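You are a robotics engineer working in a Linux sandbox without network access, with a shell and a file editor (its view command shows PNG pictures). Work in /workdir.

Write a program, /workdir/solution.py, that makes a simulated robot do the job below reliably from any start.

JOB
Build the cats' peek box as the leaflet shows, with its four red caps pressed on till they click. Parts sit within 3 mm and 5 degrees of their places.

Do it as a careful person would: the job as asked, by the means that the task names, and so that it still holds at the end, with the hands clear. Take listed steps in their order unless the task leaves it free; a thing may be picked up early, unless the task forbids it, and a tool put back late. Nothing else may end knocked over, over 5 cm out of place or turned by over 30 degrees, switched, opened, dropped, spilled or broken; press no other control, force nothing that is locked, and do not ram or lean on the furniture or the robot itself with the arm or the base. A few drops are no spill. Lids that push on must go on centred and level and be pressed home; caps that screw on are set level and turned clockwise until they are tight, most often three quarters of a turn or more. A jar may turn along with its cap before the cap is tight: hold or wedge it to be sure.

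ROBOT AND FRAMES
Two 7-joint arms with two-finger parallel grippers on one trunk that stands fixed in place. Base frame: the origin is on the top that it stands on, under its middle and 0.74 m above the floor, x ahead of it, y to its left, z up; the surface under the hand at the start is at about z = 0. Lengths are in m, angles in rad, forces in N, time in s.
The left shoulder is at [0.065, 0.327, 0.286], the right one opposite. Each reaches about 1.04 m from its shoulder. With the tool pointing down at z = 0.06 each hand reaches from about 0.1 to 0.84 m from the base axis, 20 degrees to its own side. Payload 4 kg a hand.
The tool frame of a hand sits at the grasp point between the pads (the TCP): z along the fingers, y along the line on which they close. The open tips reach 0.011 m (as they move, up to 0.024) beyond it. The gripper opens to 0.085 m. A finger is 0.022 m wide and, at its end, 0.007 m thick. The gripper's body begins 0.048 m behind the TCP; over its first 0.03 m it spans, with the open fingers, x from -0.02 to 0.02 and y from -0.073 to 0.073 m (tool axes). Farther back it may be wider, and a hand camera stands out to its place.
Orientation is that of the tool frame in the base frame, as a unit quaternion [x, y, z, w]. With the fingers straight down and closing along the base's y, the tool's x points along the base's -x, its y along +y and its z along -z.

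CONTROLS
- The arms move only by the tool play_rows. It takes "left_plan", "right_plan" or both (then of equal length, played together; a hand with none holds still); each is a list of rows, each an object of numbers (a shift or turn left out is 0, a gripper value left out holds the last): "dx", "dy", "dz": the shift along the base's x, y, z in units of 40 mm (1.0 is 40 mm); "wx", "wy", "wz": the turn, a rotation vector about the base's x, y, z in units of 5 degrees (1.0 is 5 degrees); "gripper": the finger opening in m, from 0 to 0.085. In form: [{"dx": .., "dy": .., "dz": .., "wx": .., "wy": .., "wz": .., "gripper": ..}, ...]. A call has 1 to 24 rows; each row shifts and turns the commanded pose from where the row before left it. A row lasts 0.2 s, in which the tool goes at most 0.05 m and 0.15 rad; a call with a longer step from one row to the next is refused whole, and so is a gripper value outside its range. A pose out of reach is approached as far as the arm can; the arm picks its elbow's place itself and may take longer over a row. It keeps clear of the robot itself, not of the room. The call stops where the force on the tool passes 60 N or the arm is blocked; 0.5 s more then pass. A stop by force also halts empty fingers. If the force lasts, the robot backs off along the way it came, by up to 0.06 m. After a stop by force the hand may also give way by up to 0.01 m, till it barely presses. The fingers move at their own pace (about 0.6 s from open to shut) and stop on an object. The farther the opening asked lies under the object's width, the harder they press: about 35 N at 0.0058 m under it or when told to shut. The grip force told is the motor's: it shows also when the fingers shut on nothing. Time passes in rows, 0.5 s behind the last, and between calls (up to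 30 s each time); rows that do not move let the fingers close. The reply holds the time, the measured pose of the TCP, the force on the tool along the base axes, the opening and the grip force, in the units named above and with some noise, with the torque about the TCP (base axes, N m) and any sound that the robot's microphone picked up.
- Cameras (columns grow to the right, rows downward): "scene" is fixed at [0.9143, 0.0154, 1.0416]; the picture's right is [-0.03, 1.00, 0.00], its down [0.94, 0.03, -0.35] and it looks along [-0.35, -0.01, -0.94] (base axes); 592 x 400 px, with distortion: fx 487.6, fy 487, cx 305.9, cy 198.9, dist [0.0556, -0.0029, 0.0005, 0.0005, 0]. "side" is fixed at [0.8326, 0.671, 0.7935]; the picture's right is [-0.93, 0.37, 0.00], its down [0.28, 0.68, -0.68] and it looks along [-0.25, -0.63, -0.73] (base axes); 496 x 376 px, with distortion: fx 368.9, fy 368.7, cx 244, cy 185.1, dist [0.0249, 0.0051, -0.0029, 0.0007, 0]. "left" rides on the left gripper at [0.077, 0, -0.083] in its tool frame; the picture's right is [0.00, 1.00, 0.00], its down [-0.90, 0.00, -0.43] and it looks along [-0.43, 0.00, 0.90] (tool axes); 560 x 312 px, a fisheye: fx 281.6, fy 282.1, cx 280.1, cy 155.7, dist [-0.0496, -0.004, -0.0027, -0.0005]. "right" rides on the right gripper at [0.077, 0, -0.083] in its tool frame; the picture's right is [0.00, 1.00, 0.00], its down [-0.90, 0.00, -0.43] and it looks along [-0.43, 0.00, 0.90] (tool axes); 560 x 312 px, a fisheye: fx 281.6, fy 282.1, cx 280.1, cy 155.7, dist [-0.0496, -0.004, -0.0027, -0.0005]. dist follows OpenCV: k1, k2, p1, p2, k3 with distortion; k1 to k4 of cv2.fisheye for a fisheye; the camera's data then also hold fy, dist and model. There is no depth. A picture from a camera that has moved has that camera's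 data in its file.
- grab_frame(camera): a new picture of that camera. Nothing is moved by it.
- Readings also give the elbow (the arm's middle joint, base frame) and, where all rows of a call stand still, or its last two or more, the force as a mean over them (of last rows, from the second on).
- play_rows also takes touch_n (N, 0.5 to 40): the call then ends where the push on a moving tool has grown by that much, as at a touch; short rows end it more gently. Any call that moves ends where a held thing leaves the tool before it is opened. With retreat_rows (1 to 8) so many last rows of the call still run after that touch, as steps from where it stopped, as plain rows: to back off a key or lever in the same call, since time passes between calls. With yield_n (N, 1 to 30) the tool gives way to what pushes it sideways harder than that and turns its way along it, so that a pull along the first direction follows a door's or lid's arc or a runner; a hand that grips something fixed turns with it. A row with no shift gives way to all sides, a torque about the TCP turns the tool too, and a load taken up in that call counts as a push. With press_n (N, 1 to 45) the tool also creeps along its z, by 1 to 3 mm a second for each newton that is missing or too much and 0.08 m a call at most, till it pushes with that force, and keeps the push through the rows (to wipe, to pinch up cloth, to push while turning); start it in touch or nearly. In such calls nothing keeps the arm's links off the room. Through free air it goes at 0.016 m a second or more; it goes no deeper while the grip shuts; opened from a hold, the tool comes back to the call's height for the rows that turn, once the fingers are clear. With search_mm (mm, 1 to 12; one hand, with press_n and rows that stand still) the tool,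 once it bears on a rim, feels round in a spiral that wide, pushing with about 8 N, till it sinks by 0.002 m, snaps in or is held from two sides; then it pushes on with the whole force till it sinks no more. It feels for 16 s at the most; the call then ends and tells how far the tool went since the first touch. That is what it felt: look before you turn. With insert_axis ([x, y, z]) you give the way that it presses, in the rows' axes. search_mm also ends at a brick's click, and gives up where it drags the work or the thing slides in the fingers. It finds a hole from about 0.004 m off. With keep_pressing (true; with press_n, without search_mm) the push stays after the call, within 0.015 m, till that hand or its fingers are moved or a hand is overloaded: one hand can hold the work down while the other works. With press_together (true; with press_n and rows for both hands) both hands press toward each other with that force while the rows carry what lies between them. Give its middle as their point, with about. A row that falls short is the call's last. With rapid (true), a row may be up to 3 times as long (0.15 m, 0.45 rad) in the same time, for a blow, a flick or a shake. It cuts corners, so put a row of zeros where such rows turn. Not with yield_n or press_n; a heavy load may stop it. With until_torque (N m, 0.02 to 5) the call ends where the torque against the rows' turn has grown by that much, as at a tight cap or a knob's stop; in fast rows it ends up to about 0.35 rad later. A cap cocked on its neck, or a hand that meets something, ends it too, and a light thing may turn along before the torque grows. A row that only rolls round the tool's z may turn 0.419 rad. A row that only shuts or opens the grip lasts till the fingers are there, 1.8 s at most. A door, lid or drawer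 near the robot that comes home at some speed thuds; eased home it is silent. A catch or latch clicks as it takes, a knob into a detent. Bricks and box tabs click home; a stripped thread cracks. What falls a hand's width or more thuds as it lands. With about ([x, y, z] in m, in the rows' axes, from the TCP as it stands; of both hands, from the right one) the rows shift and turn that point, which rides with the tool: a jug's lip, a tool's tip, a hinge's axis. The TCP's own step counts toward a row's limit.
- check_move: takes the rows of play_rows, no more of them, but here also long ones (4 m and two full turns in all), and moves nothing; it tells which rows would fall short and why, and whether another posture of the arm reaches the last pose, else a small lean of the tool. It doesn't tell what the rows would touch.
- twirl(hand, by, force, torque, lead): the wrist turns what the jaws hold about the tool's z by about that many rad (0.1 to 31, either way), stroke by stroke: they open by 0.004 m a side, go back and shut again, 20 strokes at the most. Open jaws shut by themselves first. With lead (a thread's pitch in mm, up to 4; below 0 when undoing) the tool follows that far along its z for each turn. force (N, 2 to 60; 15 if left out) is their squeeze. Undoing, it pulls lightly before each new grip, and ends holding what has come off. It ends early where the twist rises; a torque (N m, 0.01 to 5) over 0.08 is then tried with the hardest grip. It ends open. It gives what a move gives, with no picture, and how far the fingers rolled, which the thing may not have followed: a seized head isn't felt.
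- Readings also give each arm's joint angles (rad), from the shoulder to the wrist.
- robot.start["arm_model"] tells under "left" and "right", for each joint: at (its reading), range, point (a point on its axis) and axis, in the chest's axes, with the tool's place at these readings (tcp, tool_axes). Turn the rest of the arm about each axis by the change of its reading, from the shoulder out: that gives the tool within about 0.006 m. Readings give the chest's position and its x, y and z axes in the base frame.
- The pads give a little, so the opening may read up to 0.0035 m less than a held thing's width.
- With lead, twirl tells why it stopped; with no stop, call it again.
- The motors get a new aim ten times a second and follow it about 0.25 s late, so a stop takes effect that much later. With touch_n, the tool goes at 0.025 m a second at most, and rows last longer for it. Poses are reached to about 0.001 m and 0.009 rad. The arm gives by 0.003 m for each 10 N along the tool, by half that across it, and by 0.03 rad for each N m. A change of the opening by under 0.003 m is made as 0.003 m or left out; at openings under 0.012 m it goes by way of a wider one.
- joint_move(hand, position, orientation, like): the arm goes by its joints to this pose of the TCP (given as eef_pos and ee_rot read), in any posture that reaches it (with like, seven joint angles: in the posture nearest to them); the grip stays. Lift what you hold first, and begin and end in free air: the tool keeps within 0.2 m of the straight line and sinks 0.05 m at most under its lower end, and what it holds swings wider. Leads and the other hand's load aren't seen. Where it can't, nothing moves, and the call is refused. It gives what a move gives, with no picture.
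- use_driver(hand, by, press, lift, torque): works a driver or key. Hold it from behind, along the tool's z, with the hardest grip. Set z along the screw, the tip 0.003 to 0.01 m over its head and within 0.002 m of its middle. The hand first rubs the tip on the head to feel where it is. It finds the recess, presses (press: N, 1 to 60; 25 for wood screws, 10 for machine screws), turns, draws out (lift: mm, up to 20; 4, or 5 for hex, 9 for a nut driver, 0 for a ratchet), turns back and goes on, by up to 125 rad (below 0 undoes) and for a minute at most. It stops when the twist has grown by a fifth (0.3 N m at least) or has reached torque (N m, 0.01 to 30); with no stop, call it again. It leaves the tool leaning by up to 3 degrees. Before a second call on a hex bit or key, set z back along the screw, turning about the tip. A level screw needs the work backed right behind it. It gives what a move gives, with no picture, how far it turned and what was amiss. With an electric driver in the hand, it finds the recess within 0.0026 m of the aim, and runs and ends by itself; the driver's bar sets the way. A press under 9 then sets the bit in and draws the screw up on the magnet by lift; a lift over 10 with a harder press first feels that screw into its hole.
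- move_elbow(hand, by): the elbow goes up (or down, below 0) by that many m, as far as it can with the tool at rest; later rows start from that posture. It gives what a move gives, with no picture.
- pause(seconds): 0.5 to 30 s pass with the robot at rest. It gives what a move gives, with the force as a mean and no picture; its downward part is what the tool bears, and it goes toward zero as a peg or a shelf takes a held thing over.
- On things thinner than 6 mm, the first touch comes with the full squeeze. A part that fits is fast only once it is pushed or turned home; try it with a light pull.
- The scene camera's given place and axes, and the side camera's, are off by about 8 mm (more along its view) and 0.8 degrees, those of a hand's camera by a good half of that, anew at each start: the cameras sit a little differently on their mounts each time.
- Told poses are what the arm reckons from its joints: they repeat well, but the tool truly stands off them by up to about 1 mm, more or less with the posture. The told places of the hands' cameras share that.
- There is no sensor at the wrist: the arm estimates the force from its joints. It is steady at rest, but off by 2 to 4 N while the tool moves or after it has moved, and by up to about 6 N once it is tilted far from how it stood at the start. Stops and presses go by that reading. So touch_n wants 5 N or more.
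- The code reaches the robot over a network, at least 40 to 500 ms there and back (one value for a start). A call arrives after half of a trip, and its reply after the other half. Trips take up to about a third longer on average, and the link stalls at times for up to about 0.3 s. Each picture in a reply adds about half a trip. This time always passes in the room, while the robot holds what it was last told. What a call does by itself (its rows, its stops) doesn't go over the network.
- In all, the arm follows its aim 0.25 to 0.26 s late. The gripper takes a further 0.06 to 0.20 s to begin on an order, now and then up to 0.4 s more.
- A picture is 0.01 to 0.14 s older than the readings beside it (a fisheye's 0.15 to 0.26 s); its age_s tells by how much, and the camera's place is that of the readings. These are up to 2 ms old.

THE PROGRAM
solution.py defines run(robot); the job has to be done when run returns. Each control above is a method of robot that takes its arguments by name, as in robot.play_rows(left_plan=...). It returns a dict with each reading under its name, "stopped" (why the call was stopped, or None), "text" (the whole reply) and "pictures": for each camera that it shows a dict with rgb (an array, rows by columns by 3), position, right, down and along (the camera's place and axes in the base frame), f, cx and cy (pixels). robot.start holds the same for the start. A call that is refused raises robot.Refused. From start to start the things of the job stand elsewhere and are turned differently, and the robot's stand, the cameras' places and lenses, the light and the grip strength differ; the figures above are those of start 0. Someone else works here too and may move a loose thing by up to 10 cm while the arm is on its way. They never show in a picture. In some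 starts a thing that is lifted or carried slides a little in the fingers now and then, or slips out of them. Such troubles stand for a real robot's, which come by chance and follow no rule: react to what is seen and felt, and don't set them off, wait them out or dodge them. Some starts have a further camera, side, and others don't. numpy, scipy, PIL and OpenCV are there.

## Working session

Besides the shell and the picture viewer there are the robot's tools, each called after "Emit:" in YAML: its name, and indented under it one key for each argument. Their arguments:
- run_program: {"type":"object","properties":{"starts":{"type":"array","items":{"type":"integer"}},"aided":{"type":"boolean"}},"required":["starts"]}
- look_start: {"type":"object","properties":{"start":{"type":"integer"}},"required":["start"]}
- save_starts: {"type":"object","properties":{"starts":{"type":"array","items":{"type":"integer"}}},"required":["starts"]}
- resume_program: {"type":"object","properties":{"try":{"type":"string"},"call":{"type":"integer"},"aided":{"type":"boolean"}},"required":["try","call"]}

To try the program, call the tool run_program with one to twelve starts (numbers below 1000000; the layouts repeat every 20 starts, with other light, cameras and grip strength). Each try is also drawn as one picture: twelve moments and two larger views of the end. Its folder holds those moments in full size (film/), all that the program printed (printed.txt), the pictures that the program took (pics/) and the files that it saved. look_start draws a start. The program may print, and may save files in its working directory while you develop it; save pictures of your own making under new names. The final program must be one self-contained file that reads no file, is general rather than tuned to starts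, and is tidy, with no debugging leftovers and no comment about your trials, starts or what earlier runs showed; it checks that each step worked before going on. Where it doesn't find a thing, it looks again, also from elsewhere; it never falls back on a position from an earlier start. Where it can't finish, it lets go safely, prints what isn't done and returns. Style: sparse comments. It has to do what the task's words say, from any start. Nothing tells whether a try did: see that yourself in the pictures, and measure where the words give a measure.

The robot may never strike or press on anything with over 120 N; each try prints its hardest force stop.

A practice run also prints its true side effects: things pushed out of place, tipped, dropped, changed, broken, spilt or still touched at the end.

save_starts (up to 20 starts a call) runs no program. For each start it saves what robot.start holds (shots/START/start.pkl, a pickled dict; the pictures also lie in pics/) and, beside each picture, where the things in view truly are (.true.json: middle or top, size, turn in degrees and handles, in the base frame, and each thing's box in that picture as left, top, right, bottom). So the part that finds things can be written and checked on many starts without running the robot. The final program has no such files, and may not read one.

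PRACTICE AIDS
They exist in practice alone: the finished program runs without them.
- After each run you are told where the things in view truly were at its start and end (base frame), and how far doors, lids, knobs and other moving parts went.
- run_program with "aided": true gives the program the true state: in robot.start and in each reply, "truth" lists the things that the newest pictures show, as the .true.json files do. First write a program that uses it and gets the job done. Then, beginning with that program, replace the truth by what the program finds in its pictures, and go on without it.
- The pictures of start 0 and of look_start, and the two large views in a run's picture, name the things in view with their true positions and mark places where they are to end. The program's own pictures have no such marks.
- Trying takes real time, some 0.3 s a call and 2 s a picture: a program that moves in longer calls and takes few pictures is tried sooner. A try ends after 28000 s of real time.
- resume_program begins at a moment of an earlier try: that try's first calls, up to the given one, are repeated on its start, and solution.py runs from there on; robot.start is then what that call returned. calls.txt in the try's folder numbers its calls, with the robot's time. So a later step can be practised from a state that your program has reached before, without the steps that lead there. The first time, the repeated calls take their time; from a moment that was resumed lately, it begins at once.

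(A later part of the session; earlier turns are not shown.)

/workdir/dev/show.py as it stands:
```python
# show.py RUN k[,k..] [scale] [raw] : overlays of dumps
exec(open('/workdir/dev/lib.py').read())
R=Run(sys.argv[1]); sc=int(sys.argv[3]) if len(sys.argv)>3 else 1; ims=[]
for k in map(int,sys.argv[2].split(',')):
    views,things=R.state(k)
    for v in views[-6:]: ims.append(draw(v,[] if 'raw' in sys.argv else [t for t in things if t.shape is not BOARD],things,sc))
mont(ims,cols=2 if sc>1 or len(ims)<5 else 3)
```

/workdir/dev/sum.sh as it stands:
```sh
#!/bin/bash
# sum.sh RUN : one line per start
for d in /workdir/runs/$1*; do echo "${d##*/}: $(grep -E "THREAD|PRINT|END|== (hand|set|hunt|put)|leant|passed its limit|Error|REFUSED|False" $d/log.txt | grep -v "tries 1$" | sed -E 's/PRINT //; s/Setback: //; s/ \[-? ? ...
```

```bash
cd /workdir && sed -n 246,282p runs/043_start360/log.txt | cut -c1-200; python dev/show.py 043_start361 156 2
```

```text
[496 837] THREAD short wall 73 tries 1
[497 840]       lower 64.0 [0. 0.] [-0.  -0.3 63.9 -0.2  0.  -0.3] [0.4, -0.6, 1.4]
[498 841]       lower 60.5 [0. 0.] [ 0.4  0.8 60.1  0.5 -0.2  0.1] [0.5, 0.1, 0.0]
[499 843]     play_rows stopped in row 6 (left hand): touch
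[499 843]       lower 51.0 [0. 0.] [ 0.3 -0.  55.9  0.1  0.1  0.1] [0.5, -0.2, 1.4]
[501 843] gauge [0.72 0.59 0.77] inhand [ 1.5  0.1 -0.5  0.3 -0.1 -0.4] floor [ 0.2 -0.  -0.1 -0. ] obs [ 0.6 -0.3 -1. ] err [ 0.5 -0.  56.2 -0.   0.1  0.1] #108
[501 843]       lift [56.13 56.34]
[504 846] gauge [0.74 0.62 0.77] inhand [ 1.3  0.2 -0.5  0.2 -0.3 -0.3] floor [ 0.   0.2 -0.1 -0. ] obs [ 0.8 -0.5 -0.9] err [ 0.3 -0.4 63.8 -0.1  0.2  0. ] #109
[505 849]       lower 60.5 [0. 0.] [ 0.2  0.2 60.3  0.1 -0.1  0. ] [0.2, 0.4, -0.2]
[506 850]     play_rows stopped in row 6 (left hand): touch
[506 850]       lower 51.0 [0. 0.] [ 0.9 -0.1 55.9  0.1 -0.1  0. ] [0.4, 0.3, 1.1]
[508 850] gauge [0.71 0.59 0.76] inhand [ 1.4  0.2 -0.6  0.2 -0.2 -0.3] floor [-0.3 -0.3  0.2 -0. ] obs [ 0.7 -0.3 -1.1] err [ 1.2  0.2 55.8  0.1 -0.3  0. ] #110
[508 850]       lift [56.08 55.44]
[511 853] gauge [0.71 0.62 0.77] inhand [ 0.9  0.2 -0.6  0.1 -0.4 -0.2] floor [-0.   0.4 -0.1  0. ] obs [ 1.  -0.3 -0.9] err [ 0.5 -0.2 64.1  0.  -0.1 -0.1] #111
[512 856]       lower 60.5 [0.  0.6] [ 0.4  0.  60.4  0.  -0.1 -0.1] [1.6, 0.8, 0.9]
[513 858]     play_rows stopped in row 6 (left hand): touch
[513 858]       lower 51.0 [0.  0.6] [ 0.4 -0.6 55.2  0.2 -0.3  0. ] [0.8, 0.2, 1.5]
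[515 858] gauge [0.7  0.58 0.76] inhand [ 1.   0.2 -0.7  0.1 -0.4 -0.2] floor [-0.1 -0.1 -0.1  0. ] obs [ 0.9 -0.4 -1. ] err [ 0.7 -0.5 55.4  0.2 -0.3  0.1] #112
[515 858]       lift [55.74 55.05]
[518 861] gauge [0.73 0.62 0.77] inhand [ 0.9  0.2 -0.4  0.1 -0.5 -0.2] floor [ 0.2 -0.2 -0.  -0. ] obs [ 0.8 -0.5 -1.1] err [ 0.2 -0.5 64.3  0.1 -0.2  0.1] #113
[519 864]       lower 60.5 [ 0.  -0.6] [-0.3  0.8 60.   0.1 -0.2  0.1] [0.9, 0.5, 0.5]
[520 865]     play_rows stopped in row 5 (left hand): touch
[520 865]       lower 51.0 [ 0.  -0.6] [ 0.2  0.6 55.6 -0.1  0.3  0.1] [-0.9, 0.2, 2.2]
[522 865] gauge [0.69 0.6  0.76] inhand [ 1.4  0.2 -0.6  0.1 -0.3 -0.2] floor [-0.   0.1  0.1 -0. ] obs [ 0.8 -0.3 -1. ] err [ 0.5  0.5 55.8 -0.1  0.1  0.1] #114
[522 865]       lift [55.74 55.85]
[525 868] gauge [0.74 0.61 0.77] inhand [ 1.2  0.2 -0.5  0.  -0.3 -0.2] floor [ 0.1 -0.   0.1  0. ] obs [ 0.8 -0.2 -1. ] err [ 0.1  0.4 64.4 -0.1  0.1  0.1] #115
[526 871]       lower 60.5 [0.7 0. ] [-0.9 -0.1 60.1 -0.1  0.1  0.1] [0.8, -0.6, 2.6]
[527 873]       lower 51.0 [0.7 0. ] [-0.2  0.1 50.7  0.1 -0.3 -0.4] [0.6, -0.2, 0.5]
[529 873] gauge [0.69 0.59 0.77] inhand [ 0.9  0.2 -0.5 -0.  -0.4 -0.2] floor [-0.3  0.1 -0.   0. ] obs [ 1.1 -0.3 -1. ] err [-0.2 -0.  50.6  0.1 -0.3 -0.4] #116
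[530 876]       lower 37.0 [0.7 0. ] [-1.2 -0.  37.4 -0.3  0.   0. ] [0.4, 0.6, 0.1]
[532 876] gauge [0.64 0.67 0.77] inhand [ 1.4  0.2  0.5  0.1  0.  -0.3] floor [ 0.2 -0.  -0.  -0. ] obs [ 0.6 -0.4 -0.7] err [-0.9  0.  36.4 -0.2 -0.4  0.1] #117
[533 880]       lower 23.0 [0.7 0. ] [ 0.   0.4 23.   0.4 -0.1  0.1] [-0.3, 0.5, 0.9]
[535 880] gauge [0.62 0.73 0.78] inhand [ 1.3  0.1  0.3  0.2  0.1 -0.2] floor [ 0.1 -0.1  0.2  0.1] obs [ 0.8  0.1 -1.1] err [-0.   0.6 23.   0.5 -0.2  0. ] #118
[536 884]       lower 9.0 [0.7 0. ] [-1.  -0.7  9.  -0.2  0.1  0. ] [1.6, 0.5, 0.2]
[538 884] gauge [0.58 0.73 0.78] inhand [ 1.4  0.1 -0.1  0.3  0.3 -0.2] floor [ 0.1 -0.1  0.  -0. ] obs [ 0.4 -0.1 -1. ] err [-1.  -0.5  9.4 -0.1 -0.2  0. ] #119
[538 884] THREAD short wall 58 tries 5
[539 887]     play_rows stopped in row 6 (left hand): touch
```

View /workdir/v.png

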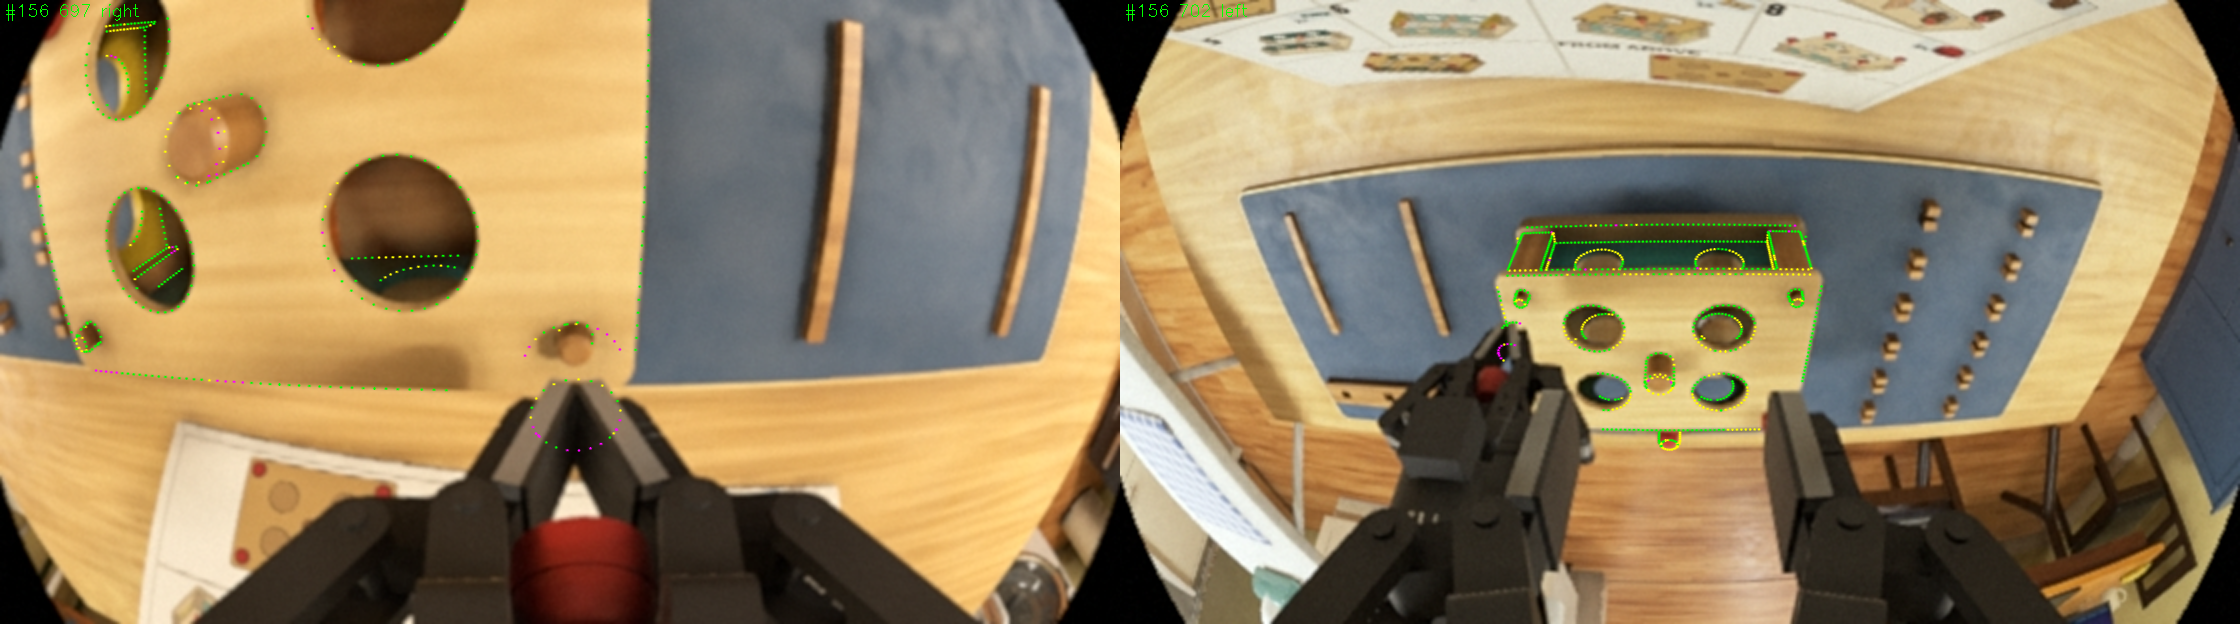

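Emit:
run_program:
  starts: [370,371,372,373,374,375,376,377,378,379]
  aided: true

```text
start 370: the program ran to its end; ended at 1256 s after 758 calls; force stops 0; side effects: none; picture: runs/044_start370/film.png
truly, at the start (base frame, m): corner post middle [0.585, -0.322, 0.052], turned -169.0 degrees; corner post middle [0.635, -0.239, 0.053], turned 90.0 degrees; corner post middle [0.602, -0.367, 0.042], turned -103.0 degrees; corner post middle [0.635, -0.107, 0.053], turned -180.0 degrees; long wall middle [0.455, 0.355, 0.038], turned 90.0 degrees; short wall middle [0.555, 0.355, 0.039], turned 90.0 degrees; long wall middle [0.405, 0.355, 0.038], turned 90.0 degrees; short wall middle [0.505, 0.355, 0.039], turned 90.0 degrees; long divider middle [0.655, 0.355, 0.04], turned 90.0 degrees; short divider middle [0.605, 0.355, 0.041], turned 90.0 degrees; peek box lid middle [0.465, -0.205, 0.033], turned 90.0 degrees; post cap middle [0.687, -0.12, 0.02], turned 57.0 degrees; post cap middle [0.482, 0.235, 0.02], turned -149.0 degrees; post cap middle [0.67, 0.076, 0.02], turned 137.0 degrees; post cap middle [0.648, 0.17, 0.02], turned 90.0 degrees; peek box leaflet middle [0.199, -0.046, 0.133], turned 81.0 degrees
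truly, at the end (base frame, m): corner post middle [0.434, -0.017, 0.057], turned 0.0 degrees; corner post middle [0.434, 0.177, 0.057], turned -90.0 degrees; corner post middle [0.567, 0.177, 0.057], turned -180.0 degrees; corner post middle [0.567, -0.017, 0.057], turned 90.0 degrees; long wall middle [0.433, 0.08, 0.054], turned -90.0 degrees; short wall middle [0.501, -0.017, 0.055], turned 0.0 degrees; long wall middle [0.568, 0.081, 0.054], turned -90.0 degrees; short wall middle [0.5, 0.178, 0.055], turned 0.0 degrees; long divider middle [0.5, 0.08, 0.052], turned 90.0 degrees; short divider middle [0.5, 0.08, 0.053], turned 180.0 degrees; peek box lid middle [0.5, 0.08, 0.099], turned 90.0 degrees; post cap middle [0.567, -0.017, 0.1], turned 153.0 degrees; post cap middle [0.434, 0.177, 0.1], turned 33.0 degrees; post cap middle [0.434, -0.017, 0.1], turned -24.0 degrees; post cap middle [0.567, 0.177, 0.1], turned 90.0 degrees; tea towel middle [0.75, -0.701, 0.142], its own corners [[0.917, -0.815, 0.14], [0.915, -0.811, 0.142], [0.909, -0.812, 0.143], [0.904, -0.812, 0.146]], 27% lying open

start 371: the program ran to its end; ended at 1680 s after 821 calls; force stops 0; side effects: none; picture: runs/044_start371/film.png
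truly, at the start (base frame, m): corner post middle [0.567, -0.521, 0.013], turned -166.0 degrees; corner post middle [0.671, -0.474, 0.042], turned 142.0 degrees; corner post middle [0.635, -0.273, 0.053], turned 0.0 degrees; corner post middle [0.635, -0.207, 0.053], turned 180.0 degrees; long wall middle [0.455, 0.255, 0.038], turned 90.0 degrees; short wall middle [0.555, 0.255, 0.039], turned 90.0 degrees; long wall middle [0.405, 0.255, 0.038], turned 90.0 degrees; short wall middle [0.505, 0.255, 0.039], turned 90.0 degrees; long divider middle [0.655, 0.255, 0.04], turned 90.0 degrees; short divider middle [0.605, 0.255, 0.041], turned 90.0 degrees; peek box lid middle [0.405, -0.341, 0.031], turned 3.0 degrees; post cap middle [0.648, -0.11, 0.02], turned 90.0 degrees; post cap middle [0.648, -0.05, 0.02], turned 90.0 degrees; post cap middle [0.648, 0.01, 0.02], turned 90.0 degrees; post cap middle [0.648, 0.07, 0.02], turned 90.0 degrees; peek box floor middle [0.5, -0.02, 0.018], turned 90.0 degrees
truly, at the end (base frame, m): corner post middle [0.568, 0.077, 0.057], turned 180.0 degrees; corner post middle [0.568, -0.117, 0.057], turned 90.0 degrees; corner post middle [0.434, -0.118, 0.057], turned 0.0 degrees; corner post middle [0.434, 0.077, 0.057], turned -90.0 degrees; long wall middle [0.568, -0.02, 0.054], turned 90.0 degrees; short wall middle [0.501, 0.077, 0.055], turned 0.0 degrees; long wall middle [0.434, -0.02, 0.054], turned -90.0 degrees; short wall middle [0.502, -0.117, 0.055], turned -180.0 degrees; long divider middle [0.501, -0.02, 0.052], turned 90.0 degrees; short divider middle [0.501, -0.02, 0.053], turned -180.0 degrees; peek box lid middle [0.501, -0.02, 0.099], turned 90.0 degrees; post cap middle [0.568, -0.117, 0.1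], turned -149.0 degrees; post cap middle [0.434, 0.077, 0.1], turned 106.0 degrees; post cap middle [0.434, -0.118, 0.1], turned 22.0 degrees; post cap middle [0.568, 0.077, 0.1], turned 90.0 degrees

start 372: the program ran to its end; ended at 1374 s after 728 calls; force stops 0; side effects: none; picture: runs/044_start372/film.png
truly, at the start (base frame, m): corner post middle [0.582, -0.469, 0.042], turned -12.0 degrees; corner post middle [0.635, -0.339, 0.053], turned 90.0 degrees; corner post middle [0.635, -0.273, 0.053], turned 0.0 degrees; corner post middle [0.69, -0.226, 0.052], turned 179.0 degrees; long wall middle [0.455, 0.255, 0.038], turned 90.0 degrees; short wall middle [0.555, 0.255, 0.039], turned 90.0 degrees; long wall middle [0.405, 0.255, 0.038], turned 90.0 degrees; short wall middle [0.505, 0.255, 0.039], turned 90.0 degrees; long divider middle [0.655, 0.255, 0.04], turned 90.0 degrees; short divider middle [0.605, 0.255, 0.041], turned 90.0 degrees; peek box lid middle [0.465, -0.305, 0.033], turned 90.0 degrees; post cap middle [0.648, -0.11, 0.02], turned 90.0 degrees; post cap middle [0.512, 0.126, 0.02], turned 45.0 degrees; post cap middle [0.712, -0.021, 0.014], turned -72.0 degrees; post cap middle [0.648, 0.07, 0.02], turned 90.0 degrees; peek box floor middle [0.5, -0.02, 0.018], turned 90.0 degrees
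truly, at the end (base frame, m): corner post middle [0.434, 0.076, 0.057], turned -91.0 degrees; corner post middle [0.433, -0.118, 0.057], turned -1.0 degrees; corner post middle [0.568, 0.075, 0.057], turned 180.0 degrees; corner post middle [0.567, -0.119, 0.057], turned 89.0 degrees; long wall middle [0.568, -0.022, 0.054], turned 90.0 degrees; short wall middle [0.501, -0.118, 0.055], turned 180.0 degrees; long wall middle [0.434, -0.021, 0.054], turned 90.0 degrees; short wall middle [0.502, 0.076, 0.055], turned 180.0 degrees; long divider middle [0.501, -0.021, 0.052], turned 90.0 degrees; short divider middle [0.501, -0.021, 0.053], turned 180.0 degrees; peek box lid middle [0.501, -0.021, 0.099], turned -90.0 degrees; post cap middle [0.433, -0.118, 0.1], turned 162.0 degrees; post cap middle [0.434, 0.076, 0.1], turned -36.0 degrees; post cap middle [0.567, -0.119, 0.1], turned 30.0 degrees; post cap middle [0.568, 0.075, 0.1], turned 64.0 degrees

start 373: the program ran to its end; ended at 1628 s after 845 calls; force stops 0; side effects: none; picture: runs/044_start373/film.png
truly, at the start (base frame, m): corner post middle [0.519, -0.409, 0.013], turned -5.0 degrees; corner post middle [0.635, -0.239, 0.053], turned 90.0 degrees; corner post middle [0.635, -0.173, 0.053], turned 0.0 degrees; corner post middle [0.709, 0.165, 0.042], turned -86.0 degrees; long wall middle [0.455, 0.355, 0.038], turned 90.0 degrees; short wall middle [0.555, 0.355, 0.039], turned 90.0 degrees; long wall middle [0.405, 0.355, 0.038], turned 90.0 degrees; short wall middle [0.505, 0.355, 0.039], turned 90.0 degrees; long divider middle [0.655, 0.355, 0.04], turned 90.0 degrees; short divider middle [0.605, 0.355, 0.041], turned 90.0 degrees; peek box lid middle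 [0.405, -0.275, 0.033], turned 90.0 degrees; post cap middle [0.577, -0.126, 0.02], turned -104.0 degrees; post cap middle [0.648, 0.05, 0.02], turned 90.0 degrees; post cap middle [0.696, 0.078, 0.02], turned -130.0 degrees; post cap middle [0.651, 0.09, 0.02], turned -177.0 degrees; peek box floor middle [0.5, 0.08, 0.018], turned 90.0 degrees
truly, at the end (base frame, m): corner post middle [0.434, -0.016, 0.057], turned 0.0 degrees; corner post middle [0.434, 0.178, 0.057], turned -90.0 degrees; corner post middle [0.568, -0.016, 0.057], turned 90.0 degrees; corner post middle [0.569, 0.178, 0.057], turned 180.0 degrees; long wall middle [0.434, 0.081, 0.054], turned -90.0 degrees; short wall middle [0.501, -0.016, 0.055], turned 0.0 degrees; long wall middle [0.569, 0.081, 0.054], turned -90.0 degrees; short wall middle [0.502, 0.178, 0.055], turned 0.0 degrees; long divider middle [0.502, 0.081, 0.052], turned 90.0 degrees; short divider middle [0.501, 0.081, 0.053], turned 180.0 degrees; peek box lid middle [0.501, 0.081, 0.099], turned 90.0 degrees; post cap middle [0.434, -0.016, 0.1], turned -90.0 degrees; post cap middle [0.568, -0.016, 0.1], turned -20.0 degrees; post cap middle [0.569, 0.178, 0.1], turned -49.0 degrees; post cap middle [0.434, 0.178, 0.1], turned -120.0 degrees; tea towel middle [0.75, -0.702, 0.142], its own corners [[0.917, -0.815, 0.14], [0.915, -0.811, 0.142], [0.908, -0.812, 0.143], [0.904, -0.812, 0.146]], 27% lying open

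start 374: the program ran to its end; ended at 1657 s after 914 calls; force stops 0; side effects: none; picture: runs/044_start374/film.png
truly, at the start (base frame, m): corner post middle [0.627, -0.511, 0.013], turned -143.0 degrees; corner post middle [0.671, -0.468, 0.042], turned 178.0 degrees; corner post middle [0.635, -0.273, 0.053], turned 0.0 degrees; corner post middle [0.635, -0.207, 0.053], turned -180.0 degrees; long wall middle [0.455, 0.255, 0.038], turned 90.0 degrees; short wall middle [0.555, 0.255, 0.039], turned 90.0 degrees; long wall middle [0.405, 0.255, 0.038], turned 90.0 degrees; short wall middle [0.505, 0.255, 0.039], turned 90.0 degrees; long divider middle [0.655, 0.255, 0.04], turned 90.0 degrees; short divider middle [0.605, 0.255, 0.041], turned 90.0 degrees; peek box lid middle [0.437, -0.347, 0.033], turned 92.0 degrees; post cap middle [0.648, -0.11, 0.02], turned 90.0 degrees; post cap middle [0.685, -0.221, 0.02], turned 176.0 degrees; post cap middle [0.648, 0.01, 0.02], turned 90.0 degrees; post cap middle [0.648, 0.07, 0.02], turned 90.0 degrees; peek box leaflet middle [0.222, 0.024, 0.133], turned 84.0 degrees
truly, at the end (base frame, m): corner post middle [0.567, 0.078, 0.057], turned -180.0 degrees; corner post middle [0.434, -0.117, 0.057], turned -1.0 degrees; corner post middle [0.568, -0.116, 0.057], turned 90.0 degrees; corner post middle [0.433, 0.077, 0.057], turned -90.0 degrees; long wall middle [0.434, -0.02, 0.054], turned -90.0 degrees; short wall middle [0.501, 0.077, 0.055], turned -180.0 degrees; long wall middle [0.568, -0.019, 0.054], turned 90.0 degrees; short wall middle [0.501, -0.117, 0.055], turned -180.0 degrees; long divider middle [0.501, -0.02, 0.052], turned 90.0 degrees; short divider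 middle [0.501, -0.02, 0.053], turned 0.0 degrees; peek box lid middle [0.5, -0.019, 0.099], turned 90.0 degrees; post cap middle [0.433, 0.077, 0.1], turned 157.0 degrees; post cap middle [0.568, -0.116, 0.1], turned 151.0 degrees; post cap middle [0.434, -0.117, 0.1], turned 74.0 degrees; post cap middle [0.567, 0.078, 0.1], turned 171.0 degrees

start 375: the program ran to its end; ended at 1360 s after 727 calls; force stops 0; side effects: none; picture: runs/044_start375/film.png
truly, at the start (base frame, m): corner post middle [0.625, -0.435, 0.052], turned 75.0 degrees; corner post middle [0.567, -0.523, 0.013], turned -161.0 degrees; corner post middle [0.585, -0.273, 0.053], turned 0.0 degrees; corner post middle [0.585, -0.207, 0.053], turned -180.0 degrees; long wall middle [0.405, 0.255, 0.038], turned 90.0 degrees; short wall middle [0.505, 0.255, 0.039], turned 90.0 degrees; long wall middle [0.355, 0.255, 0.038], turned 90.0 degrees; short wall middle [0.455, 0.255, 0.039], turned 90.0 degrees; long divider middle [0.605, 0.255, 0.04], turned 90.0 degrees; short divider middle [0.555, 0.255, 0.041], turned 90.0 degrees; peek box lid middle [0.415, -0.305, 0.033], turned 90.0 degrees; post cap middle [0.598, -0.11, 0.02], turned 90.0 degrees; post cap middle [0.598, -0.05, 0.02], turned 90.0 degrees; post cap middle [0.598, 0.01, 0.02], turned 90.0 degrees; post cap middle [0.598, 0.07, 0.02], turned 90.0 degrees; peek box floor middle [0.45, -0.02, 0.018], turned 90.0 degrees
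truly, at the end (base frame, m): corner post middle [0.518, -0.117, 0.057], turned 90.0 degrees; corner post middle [0.518, 0.078, 0.057], turned 179.0 degrees; corner post middle [0.384, -0.116, 0.057], turned -1.0 degrees; corner post middle [0.384, 0.078, 0.057], turned -90.0 degrees; long wall middle [0.518, -0.019, 0.054], turned 90.0 degrees; short wall middle [0.451, -0.117, 0.055], turned 0.0 degrees; long wall middle [0.384, -0.02, 0.054], turned 90.0 degrees; short wall middle [0.451, 0.078, 0.055], turned -180.0 degrees; long divider middle [0.451, -0.019, 0.052], turned 90.0 degrees; short divider middle [0.451, -0.019, 0.053], turned -180.0 degrees; peek box lid middle [0.451, -0.019, 0.099], turned 90.0 degrees; post cap middle [0.518, -0.117, 0.1], turned 118.0 degrees; post cap middle [0.384, 0.078, 0.1], turned 155.0 degrees; post cap middle [0.518, 0.078, 0.1], turned 63.0 degrees; post cap middle [0.384, -0.116, 0.1], turned -20.0 degrees; tea towel middle [0.7, -0.801, 0.142], its own corners [[0.867, -0.915, 0.14], [0.865, -0.911, 0.142], [0.859, -0.912, 0.143], [0.854, -0.912, 0.146]], 27% lying open

start 376: the program ran to its end; ended at 1230 s after 737 calls; force stops 0; side effects: none; picture: runs/044_start376/film.png
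truly, at the start (base frame, m): corner post middle [0.553, -0.274, 0.042], turned -101.0 degrees; corner post middle [0.599, -0.315, 0.013], turned 152.0 degrees; corner post middle [0.635, -0.073, 0.053], turned 0.0 degrees; corner post middle [0.595, -0.024, 0.052], turned -168.0 degrees; long wall middle [0.455, 0.455, 0.038], turned 90.0 degrees; short wall middle [0.555, 0.455, 0.039], turned 90.0 degrees; long wall middle [0.405, 0.455, 0.038], turned 90.0 degrees; short wall middle [0.505, 0.455, 0.039], turned 90.0 degrees; long divider middle [0.655, 0.455, 0.04], turned 90.0 degrees; short divider middle [0.605, 0.455, 0.041], turned 90.0 degrees; peek box lid middle [0.465, -0.105, 0.033], turned 90.0 degrees; post cap middle [0.511, 0.347, 0.02], turned -29.0 degrees; post cap middle [0.648, 0.15, 0.02], turned 90.0 degrees; post cap middle [0.648, 0.21, 0.02], turned 90.0 degrees; post cap middle [0.648, 0.27, 0.02], turned 90.0 degrees; peek box floor middle [0.5, 0.18, 0.018], turned 90.0 degrees
truly, at the end (base frame, m): corner post middle [0.567, 0.083, 0.057], turned 90.0 degrees; corner post middle [0.567, 0.277, 0.057], turned 180.0 degrees; corner post middle [0.434, 0.082, 0.057], turned 0.0 degrees; corner post middle [0.433, 0.276, 0.057], turned -90.0 degrees; long wall middle [0.434, 0.18, 0.054], turned -90.0 degrees; short wall middle [0.5, 0.276, 0.055], turned -180.0 degrees; long wall middle [0.567, 0.18, 0.054], turned -90.0 degrees; short wall middle [0.501, 0.082, 0.055], turned 0.0 degrees; long divider middle [0.5, 0.18, 0.052], turned 90.0 degrees; short divider middle [0.5, 0.179, 0.053], turned 0.0 degrees; peek box lid middle [0.5, 0.18, 0.099], turned 90.0 degrees; post cap middle [0.567, 0.083, 0.1], turned -41.0 degrees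; post cap middle [0.567, 0.277, 0.1], turned 85.0 degrees; post cap middle [0.434, 0.082, 0.1], turned -169.0 degrees; post cap middle [0.433, 0.276, 0.1], turned 100.0 degrees; tea towel middle [0.75, -0.602, 0.142], its own corners [[0.917, -0.715, 0.14], [0.915, -0.711, 0.142], [0.908, -0.712, 0.143], [0.904, -0.712, 0.146]], 27% lying open

start 377: the program ran to its end; ended at 1256 s after 725 calls; force stops 0; side effects: none; picture: runs/044_start377/film.png
truly, at the start (base frame, m): corner post middle [0.59, -0.329, 0.052], turned 67.0 degrees; corner post middle [0.677, -0.322, 0.052], turned -16.0 degrees; corner post middle [0.635, -0.173, 0.053], turned 0.0 degrees; corner post middle [0.635, -0.107, 0.053], turned -180.0 degrees; long wall middle [0.455, 0.355, 0.038], turned 90.0 degrees; short wall middle [0.555, 0.355, 0.039], turned 90.0 degrees; long wall middle [0.405, 0.355, 0.038], turned 90.0 degrees; short wall middle [0.505, 0.355, 0.039], turned 90.0 degrees; long divider middle [0.655, 0.355, 0.04], turned 90.0 degrees; short divider middle [0.605, 0.355, 0.041], turned 90.0 degrees; peek box lid middle [0.465, -0.205, 0.033], turned 90.0 degrees; post cap middle [0.691, 0.068, 0.02], turned -91.0 degrees; post cap middle [0.648, 0.05, 0.02], turned 90.0 degrees; post cap middle [0.648, 0.11, 0.02], turned 90.0 degrees; post cap middle [0.519, 0.253, 0.02], turned 121.0 degrees; peek box floor middle [0.5, 0.08, 0.018], turned 90.0 degrees
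truly, at the end (base frame, m): corner post middle [0.434, 0.177, 0.057], turned -90.0 degrees; corner post middle [0.434, -0.017, 0.057], turned 0.0 degrees; corner post middle [0.568, 0.177, 0.057], turned -179.0 degrees; corner post middle [0.568, -0.017, 0.057], turned 90.0 degrees; long wall middle [0.434, 0.08, 0.054], turned -90.0 degrees; short wall middle [0.501, 0.176, 0.055], turned 180.0 degrees; long wall middle [0.568, 0.08, 0.054], turned -90.0 degrees; short wall middle [0.502, -0.017, 0.055], turned 0.0 degrees; long divider middle [0.501, 0.08, 0.052], turned -90.0 degrees; short divider middle [0.502, 0.08, 0.053], turned 180.0 degrees; peek box lid middle [0.501, 0.08, 0.099], turned 90.0 degrees; post cap middle [0.568, -0.017, 0.1], turned 96.0 degrees; post cap middle [0.434, -0.017, 0.1], turned -91.0 degrees; post cap middle [0.568, 0.177, 0.1], turned 101.0 degrees; post cap middle [0.434, 0.177, 0.1], turned -60.0 degrees; tea towel middle [0.75, -0.701, 0.142], its own corners [[0.917, -0.815, 0.14], [0.915, -0.811, 0.142], [0.909, -0.812, 0.143], [0.904, -0.812, 0.146]], 27% lying open

start 378: the program ran to its end; ended at 1298 s after 734 calls; force stops 0; side effects: none; picture: runs/044_start378/film.png
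truly, at the start (base frame, m): corner post middle [0.672, -0.447, 0.052], turned -52.0 degrees; corner post middle [0.635, -0.339, 0.053], turned 90.0 degrees; corner post middle [0.578, -0.524, 0.013], turned 161.0 degrees; corner post middle [0.692, -0.221, 0.052], turned 130.0 degrees; long wall middle [0.455, 0.255, 0.038], turned 90.0 degrees; short wall middle [0.555, 0.255, 0.039], turned 90.0 degrees; long wall middle [0.405, 0.255, 0.038], turned 90.0 degrees; short wall middle [0.505, 0.255, 0.039], turned 90.0 degrees; long divider middle [0.655, 0.255, 0.04], turned 90.0 degrees; short divider middle [0.605, 0.255, 0.041], turned 90.0 degrees; peek box lid middle [0.465, -0.305, 0.033], turned 90.0 degrees; post cap middle [0.697, -0.02, 0.02], turned -89.0 degrees; post cap middle [0.591, -0.227, 0.02], turned 149.0 degrees; post cap middle [0.648, -0.025, 0.02], turned -177.0 degrees; post cap middle [0.648, 0.07, 0.02], turned 90.0 degrees; peek box floor middle [0.5, -0.02, 0.018], turned 90.0 degrees
truly, at the end (base frame, m): corner post middle [0.434, -0.117, 0.057], turned 0.0 degrees; corner post middle [0.434, 0.077, 0.057], turned -89.0 degrees; corner post middle [0.568, 0.077, 0.057], turned 180.0 degrees; corner post middle [0.568, -0.117, 0.057], turned 88.0 degrees; long wall middle [0.434, -0.021, 0.054], turned 90.0 degrees; short wall middle [0.5, -0.117, 0.055], turned 0.0 degrees; long wall middle [0.568, -0.02, 0.054], turned 90.0 degrees; short wall middle [0.501, 0.077, 0.055], turned -180.0 degrees; long divider middle [0.501, -0.02, 0.052], turned -90.0 degrees; short divider middle [0.501, -0.02, 0.053], turned 180.0 degrees; peek box lid middle [0.5, -0.02, 0.099], turned -90.0 degrees; post cap middle [0.434, 0.077,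 0.1], turned -50.0 degrees; post cap middle [0.434, -0.117, 0.1], turned 146.0 degrees; post cap middle [0.568, -0.117, 0.1], turned -166.0 degrees; post cap middle [0.568, 0.077, 0.1], turned 27.0 degrees

start 379: the program ran to its end; ended at 1357 s after 719 calls; force stops 0; side effects: none; picture: runs/044_start379/film.png
truly, at the start (base frame, m): corner post middle [0.58, -0.372, 0.042], turned -130.0 degrees; corner post middle [0.635, -0.239, 0.053], turned 90.0 degrees; corner post middle [0.635, -0.173, 0.053], turned 0.0 degrees; corner post middle [0.598, -0.121, 0.052], turned 135.0 degrees; long wall middle [0.455, 0.355, 0.038], turned 90.0 degrees; short wall middle [0.555, 0.355, 0.039], turned 90.0 degrees; long wall middle [0.405, 0.355, 0.038], turned 90.0 degrees; short wall middle [0.505, 0.355, 0.039], turned 90.0 degrees; long divider middle [0.655, 0.355, 0.04], turned 90.0 degrees; short divider middle [0.605, 0.355, 0.041], turned 90.0 degrees; peek box lid middle [0.465, -0.205, 0.033], turned 90.0 degrees; post cap middle [0.648, -0.01, 0.02], turned 90.0 degrees; post cap middle [0.648, 0.05, 0.02], turned 90.0 degrees; post cap middle [0.5, 0.254, 0.02], turned -96.0 degrees; post cap middle [0.648, 0.17, 0.02], turned 90.0 degrees; peek box floor middle [0.5, 0.08, 0.018], turned 90.0 degrees
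truly, at the end (base frame, m): corner post middle [0.434, -0.017, 0.057], turned 0.0 degrees; corner post middle [0.568, -0.017, 0.057], turned 90.0 degrees; corner post middle [0.434, 0.177, 0.057], turned -90.0 degrees; corner post middle [0.568, 0.177, 0.057], turned 180.0 degrees; long wall middle [0.434, 0.08, 0.054], turned -90.0 degrees; short wall middle [0.501, -0.017, 0.055], turned 0.0 degrees; long wall middle [0.568, 0.081, 0.054], turned -90.0 degrees; short wall middle [0.501, 0.177, 0.055], turned 0.0 degrees; long divider middle [0.5, 0.08, 0.052], turned 90.0 degrees; short divider middle [0.5, 0.08, 0.053], turned 180.0 degrees; peek box lid middle [0.5, 0.08, 0.099], turned 90.0 degrees; post cap middle [0.434, -0.017, 0.1], turned 172.0 degrees; post cap middle [0.568, 0.177, 0.1], turned -19.0 degrees; post cap middle [0.568, -0.017, 0.1], turned 92.0 degrees; post cap middle [0.434, 0.177, 0.1], turned 68.0 degrees; tea towel middle [0.75, -0.702, 0.142], its own corners [[0.917, -0.815, 0.14], [0.915, -0.811, 0.142], [0.908, -0.812, 0.143], [0.904, -0.812, 0.146]], 27% lying open
```

```bash
cd /workdir && ls runs | tail -3 && dev/sum.sh 044 30; grep -c "heard:.*thud" runs/044*/log.txt; diff -r src src_v9; tail -5 solution.py
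```

```text
044_start377
044_start378
044_start379
044_start370: 206 THREAD post 12 tries 2|417 THREAD long wall 58 tries 2|758 The peek box is built.|758 END cpu 270 MB 340|
044_start371: 133 lost a short divider|149 == hunt short divider #24|179 == hand_over  #31|368 == hand_over  #67|821 The peek box is built.|821 END cpu 278 MB 332|
044_start372: 408 THREAD long wall 58 tries 2|728 The peek box is built.|728 END cpu 275 MB 340|
044_start373: 297 == hand_over  #56|612 the cap is not where it was|647 inspect cap False +3 0.07 -11 z[ 0. -0.  1.] yaw-170 true[ -2.4 -7|647 lost a cap|662 == hunt cap #146|845 The peek box is built.|845 END cpu 288 MB 337|
044_start374: 76 == hunt cap #11|156 a part of the box looks out of place|194 a part of the box looks out of place|213 sits long divider False misfit 3.0 lead 7 true[ 1.  -0.4 -0.4] yaw|213 == put_back  #32|218 the box has come apart|441 == hand_over  #78|542 THREAD long wall 58 tries 2|914 The peek box is built.|914 END cpu 313 MB 332|
044_start375: 276 == hand_over  #55|727 The peek box is built.|727 END cpu 259 MB 332|
044_start376: 279 == hand_over  #57|737 The peek box is built.|737 END cpu 264 MB 340|
044_start377: 725 The peek box is built.|725 END cpu 267 MB 332|
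044_start378: 284 == hand_over  #56|734 The peek box is built.|734 END cpu 265 MB 337|
044_start379: 719 The peek box is built.|719 END cpu 252 MB 332|
runs/044_start370/log.txt:0
runs/044_start371/log.txt:0
runs/044_start372/log.txt:0
runs/044_start373/log.txt:0
runs/044_start374/log.txt:0
runs/044_start375/log.txt:0
runs/044_start376/log.txt:0
runs/044_start377/log.txt:0
runs/044_start378/log.txt:0
runs/044_start379/log.txt:0
diff -r src/g_find.py src_v9/g_find.py
43c43
<     merits = [merit(views, Thing(thing.shape, T, thing.parent), scene) for T in lookalikes(thing.shape, thing.local)]
---
>     merits = [merit(views, Thing(thing.shape, T), scene) for T in lookalikes(thing.shape, thing.local)]
169c169
<                 if share <= (CREDIBLE if searched else SURE) and len(near) >= 3:
---
>                 if share < SURE and len(near) >= 3 and not searched:
diff -r src/i_job.py src_v9/i_job.py
113,114d112
<         if lead(views, part, scene) < -6:
<             raise BadHold(f'the {part.shape.name} is held the wrong way round')
399,400d396
<             except Lost:
<                 raise
402,403c398
<                 fitting.lift(fitting.hover)
<                 if isinstance(setback, BadHold) or not tries_left:
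---
>                 if isinstance(setback, (Lost, BadHold)) or not tries_left:
405a401
>             fitting.lift(fitting.hover)
_run = run
def run(robot):
    try: _run(Proxy(robot))
    except Exception: log(traceback.format_exc()); _print('CRASH')
    log('END cpu', round(time.process_time() - G.t0), 'MB', resource.getrusage(0).ru_maxrss // 1024)
```

```bash
cd /workdir && cat src/a_geom.py; sed -n 1,60p src/b_shapes.py
```

```text
"""Builds the cats' peek box: dividers, posts, walls, lid and caps, in the leaflet's order."""
import contextlib
import functools
import itertools
import math
import re

import cv2
import numpy as np
from scipy import ndimage, optimize
from scipy.spatial.transform import Rotation

MM = 0.001
EX, EY, EZ = np.eye(3)
DOWN = np.diag([-1.0, 1.0, -1.0])


# ---------------------------------------------------------------- geometry

def unit(v):
    v = np.asarray(v, float)
    return v / (np.linalg.norm(v, axis=-1, keepdims=True) + 1e-12)


def rot(vec):
    return Rotation.from_rotvec(vec).as_matrix()


def rotvec(R):
    return Rotation.from_matrix(R).as_rotvec()


def turn(axis, degrees):
    return rot(np.radians(degrees) * np.asarray(axis, float))


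def pose(p=(0, 0, 0), R=np.eye(3)):
    T = np.zeros((*np.broadcast_shapes(np.shape(p)[:-1], R.shape[:-2]), 4, 4))
    T[..., :3, 3], T[..., :3, :3], T[..., 3, 3] = p, R, 1
    return T


def flat(x, y, z, yaw=0.0):
    return pose((x, y, z), turn(EZ, yaw))


def inv(T):
    out = np.zeros_like(T)
    out[..., :3, :3] = np.swapaxes(T[..., :3, :3], -1, -2)
    out[..., :3, 3] = -np.einsum('...ji,...j->...i', T[..., :3, :3], T[..., :3, 3])
    out[..., 3, 3] = 1
    return out


def apply(T, points):
    return points @ np.swapaxes(T[..., :3, :3], -1, -2) + T[..., None, :3, 3]


def shifted(T, by):
    T = T.copy()
    T[..., :3, 3] += by
    return T


def nudged(T, twist):
    """Shifts T and turns it about its own origin, both in base axes."""
    return pose(T[:3, 3] + twist[:3], rot(twist[3:]) @ T[:3, :3])


def offset(T, ref):
    return np.r_[T[:3, 3] - ref[:3, 3], rotvec(T[:3, :3] @ ref[:3, :3].T)]


def apart(T, ref):
    d = offset(T, ref)
    return np.linalg.norm(d[:3]), math.degrees(np.linalg.norm(d[3:]))


def swing(a, b):
    """The least rotation that takes direction a to direction b."""
    axis = np.cross(a, b)
    if np.linalg.norm(axis) < 1e-9:
        axis = np.cross(a, [0.3, 0.5, 0.8]) * 1e-9
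    return rot(axis / np.linalg.norm(axis) * math.atan2(np.linalg.norm(axis), np.dot(a, b)))


def lean_and_yaw(R):
    lean = swing(-EZ, R[:, 2])
    level = lean.T @ R @ DOWN
    return rotvec(lean), math.atan2(level[1, 0], level[0, 0])


def tool_pose(p, yaw=0.0, lean=(0, 0, 0)):
    return pose(p, rot(lean) @ turn(EZ, yaw) @ DOWN)


class Boxes:
    """A set of oriented boxes: poses (..., n, 4, 4) and half sizes (n, 3)."""

    def __init__(self, poses, half):
        self.poses, self.half = np.asarray(poses, float), np.asarray(half, float)

    @staticmethod
    def spans(*spans):
        lo, hi = np.array(spans, float)[:, 0::2] * MM, np.array(spans, float)[:, 1::2] * MM
        return Boxes([pose(c) for c in (lo + hi) / 2], abs(hi - lo) / 2)

    @staticmethod
    def join(sets):
        sets = list(sets)
        return Boxes(np.concatenate([s.poses for s in sets], -3), np.concatenate([s.half for s in sets]))

    def at(self, T):
        return Boxes(T[..., None, :, :] @ self.poses, self.half)

    def pick(self, which):
        return Boxes(self.poses[..., which, :, :], self.half[which])

    def corners(self):
        signs = np.array(list(itertools.product((-1, 1), repeat=3)))
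        return apply(self.poses, signs * self.half[:, None])

    def grown(self, by):
        return Boxes(self.poses, self.half + by)

    def dotted(self, step):
        """Points all over the boxes."""
        grids = [itertools.product(*(np.linspace(-h, h, math.ceil(2 * h / step) + 1) for h in half))
                 for half in self.half]
        return np.concatenate([apply(T, np.array(list(grid))) for T, grid in zip(self.poses, grids)])

    def distance(self, points):
        """Signed distance of each point to the nearest box."""
        best = np.full(points.shape[:-1], np.inf)
        for T, half in zip(self.poses, self.half):
            d = abs((points - T[:3, 3]) @ T[:3, :3]) - half
            best = np.minimum(best, np.linalg.norm(np.maximum(d, 0), axis=-1) + np.minimum(d.max(-1), 0))
        return best

    def hides(self, eye, points, slack):
        """Whether a box lies on the sight line to each point, more than slack before it."""
        rays = points - eye
        length = np.linalg.norm(rays, axis=-1)
        R = self.poses[:, :3, :3]
        start = np.einsum('nji,nj->ni', R, eye - self.poses[:, :3, 3])[:, None]
        way = (rays / length[:, None]) @ R + 1e-12
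        a, b = (-self.half[:, None] - start) / way, (self.half[:, None] - start) / way
        near, far = np.minimum(a, b).max(-1), np.maximum(a, b).min(-1)
        return ((near < far) & (near > 0) & (near < length - slack)).any(0)

    def gap(self, other, limit=0.03):
        """Least separation from the boxes of other (below 0: overlap), for each leading index."""
        poses = self.poses.reshape(-1, len(self.half), 4, 4)
        best = np.full(len(poses), limit)
        local = np.einsum('bji,kabj->kabi', other.poses[:, :3, :3],
                          poses[:, :, None, :3, 3] - other.poses[:, :3, 3])
        rough = np.linalg.norm(np.maximum(abs(local) - other.half, 0), axis=-1)
        k, a, b = np.nonzero(rough - np.linalg.norm(self.half, axis=1)[:, None] < limit)
        t, ha, hb = local[k, a, b], self.half[a], other.half[b]
        R = np.swapaxes(other.poses[b, :3, :3], 1, 2) @ poses[k, a, :3, :3]
        A = abs(R)
        gap = np.maximum((abs(t) - hb - np.einsum('nij,nj->ni', A, ha)).max(1),
                         (abs(np.einsum('nij,ni->nj', R, t)) - ha - np.einsum('nij,ni->nj', A, hb)).max(1))
        for i, j in itertools.product(range(3), repeat=2):
            i1, i2, j1, j2 = (i + 1) % 3, (i + 2) % 3, (j + 1) % 3, (j + 2) % 3
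            size = np.hypot(R[:, i1, j], R[:, i2, j])
            d = (abs(t[:, i2] * R[:, i1, j] - t[:, i1] * R[:, i2, j]) - hb[:, i1] * A[:, i2, j]
                 - hb[:, i2] * A[:, i1, j] - ha[:, j1] * A[:, i, j2] - ha[:, j2] * A[:, i, j1])
            gap = np.where(size > 0.05, np.maximum(gap, d / (size + 1e-9)), gap)
        np.minimum.at(best, k, gap)
        return best.reshape(self.poses.shape[:-3])


class Relief:
    """The height of a set of boxes over the table, spread sideways by a margin."""

    CELL, CORNER, CELLS = 0.003, np.array([-0.2, -1.2]), np.array([450, 800])

    def __init__(self, boxes, margin=0.0):
        self.heights = np.zeros(self.CELLS, np.float32)
        for T, half, corners in zip(boxes.poses, boxes.half + (self.CELL / 4), boxes.corners()):
            (i0, j0), (i1, j1) = self.index(corners.min(0) - self.CELL), self.index(corners.max(0) + self.CELL)
            grid = np.stack(np.meshgrid(np.arange(i0, i1 + 1), np.arange(j0, j1 + 1), indexing='ij'), -1)
            start = (grid * self.CELL + self.CORNER - T[:2, 3]) @ T[:2, :3]
            a, b = ((side * half - start) / (T[2, :3] + 1e-9) for side in (-1, 1))
            bottom, top = np.minimum(a, b).max(-1), np.maximum(a, b).min(-1)
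            patch = self.heights[i0:i1 + 1, j0:j1 + 1]
            np.maximum(patch, np.where(bottom < top, top + T[2, 3] - self.CELL / 4, 0), out=patch)
        size = 2 * round(margin / self.CELL) + 1
        self.heights = cv2.dilate(self.heights, cv2.getStructuringElement(cv2.MORPH_ELLIPSE, (size, size)))

    def index(self, points):
        return np.clip(np.round((points[..., :2] - self.CORNER) / self.CELL).astype(int), 0, self.CELLS - 1)

    def at(self, points):
        index = self.index(points)
        return self.heights[index[..., 0], index[..., 1]]


# ---------------------------------------------------------------- shapes

HOLLOW, RIDGE, SMOOTH = range(3)


class Shape:
    """A part in mm: boxes less cuts, one turned piece about z, round holes; with the edges that it shows."""

    def __init__(self, name, colour, solid=(), cuts=(), turned=(), holes=(), corner=0, step=3.0, turns=()):
        self.name, self.colour, self.step, self.holes = name, colour, step * MM, holes
        self.profile = np.array(turned, float).reshape(-1, 2) * MM
        rod = [(max(r for r, _ in turned), turned[0][1], turned[-1][1])] if turned else []
        self.core, self.hull = (Boxes.spans(*solid, *[square(0, 0, r * k, z0, z1) for r, z0, z1 in rod])
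                                for k in (0.65, 1.0))
        self.cuts, self.screen = Boxes.spans(*cuts) if cuts else None, self.core
        corners = self.hull.corners().reshape(-1, 3)
        self.lo, self.hi = corners.min(0), corners.max(0)
        self.middle = (self.lo + self.hi) / 2
        self.radius = np.linalg.norm(self.hi - self.middle)
        across = (self.lo, self.hi) if solid else np.zeros((2, 3))
        self.marks = np.array([(a[0], b[1], c[2]) for a in across for b in across for c in (self.lo, self.hi)])
        self.alike = [pose(self.middle - R @ self.middle, R) for R in (np.eye(3), *turns)]
        rows = [row for span in (*solid, *cuts) for row in self.straight_edges(span)]
        run = unit(np.diff(self.profile, axis=0))
        self.slopes = np.c_[run[:, 1], -run[:, 0]]
        for i, (r, z) in enumerate(self.profile):
            below = self.slopes[i - 1] if i else np.array([0, 1 if solid else -1])
            above = self.slopes[i] if i < len(run) else np.array([0, 1])
            kind = HOLLOW if solid and not i else SMOOTH if below @ above > 0.9 else RIDGE
            rows += self.round_edges(z * EZ, EZ, r, below, above, kind)
        for centre, up, r in holes:
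            rows += self.round_edges(np.array(centre) * MM, up, r * MM, (0, 1), (-1, 0), RIDGE)
        rows = np.array(rows)
        rows = rows[(abs(rows[:, :2] - self.middle[:2]) < (self.hi - self.middle)[:2] - corner * MM + 1e-6).any(1)]
        self.points, self.along, self.kind = rows[:, :3], rows[:, 3:6], rows[:, 12]
        self.normals = rows[:, 6:12].reshape(-1, 2, 3)
        self.filling = self.fill()

    def inside(self, points):
        full = self.core.distance(points) < 0
        return full & (self.cuts.distance(points) > 0) if self.cuts else full

    def fill(self):
        points = np.random.default_rng(0).uniform(self.lo, self.hi, (3000, 3))
        keep = self.core.distance(points) < 0
        for centre, up, r in self.holes if self.hull.half[0].min() < 4 * MM else ():
            keep &= np.linalg.norm(np.cross(points - np.array(centre) * MM, up), axis=1) > r * MM
        return points[keep][:24]

    def straight_edges(self, span):
        ends = np.sort(np.reshape(span, (3, 2)), 1) * MM
        sides = np.array([(1, 1), (1, -1), (-1, 1), (-1, -1)])
        for a, i, j in itertools.product(range(3), (0, 1), (0, 1)):
            u, v, w = np.roll(np.eye(3), -a, 0)
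            at = spaced(*ends[a], self.step)
            points = at[:, None] * u + ends[(a + 1) % 3, i] * v + ends[(a + 2) % 3, j] * w
            for p, full in zip(points, self.inside(points[:, None] + sides @ [v, w] * 0.1 * MM)):
                if full.sum() in (1, 3):
```

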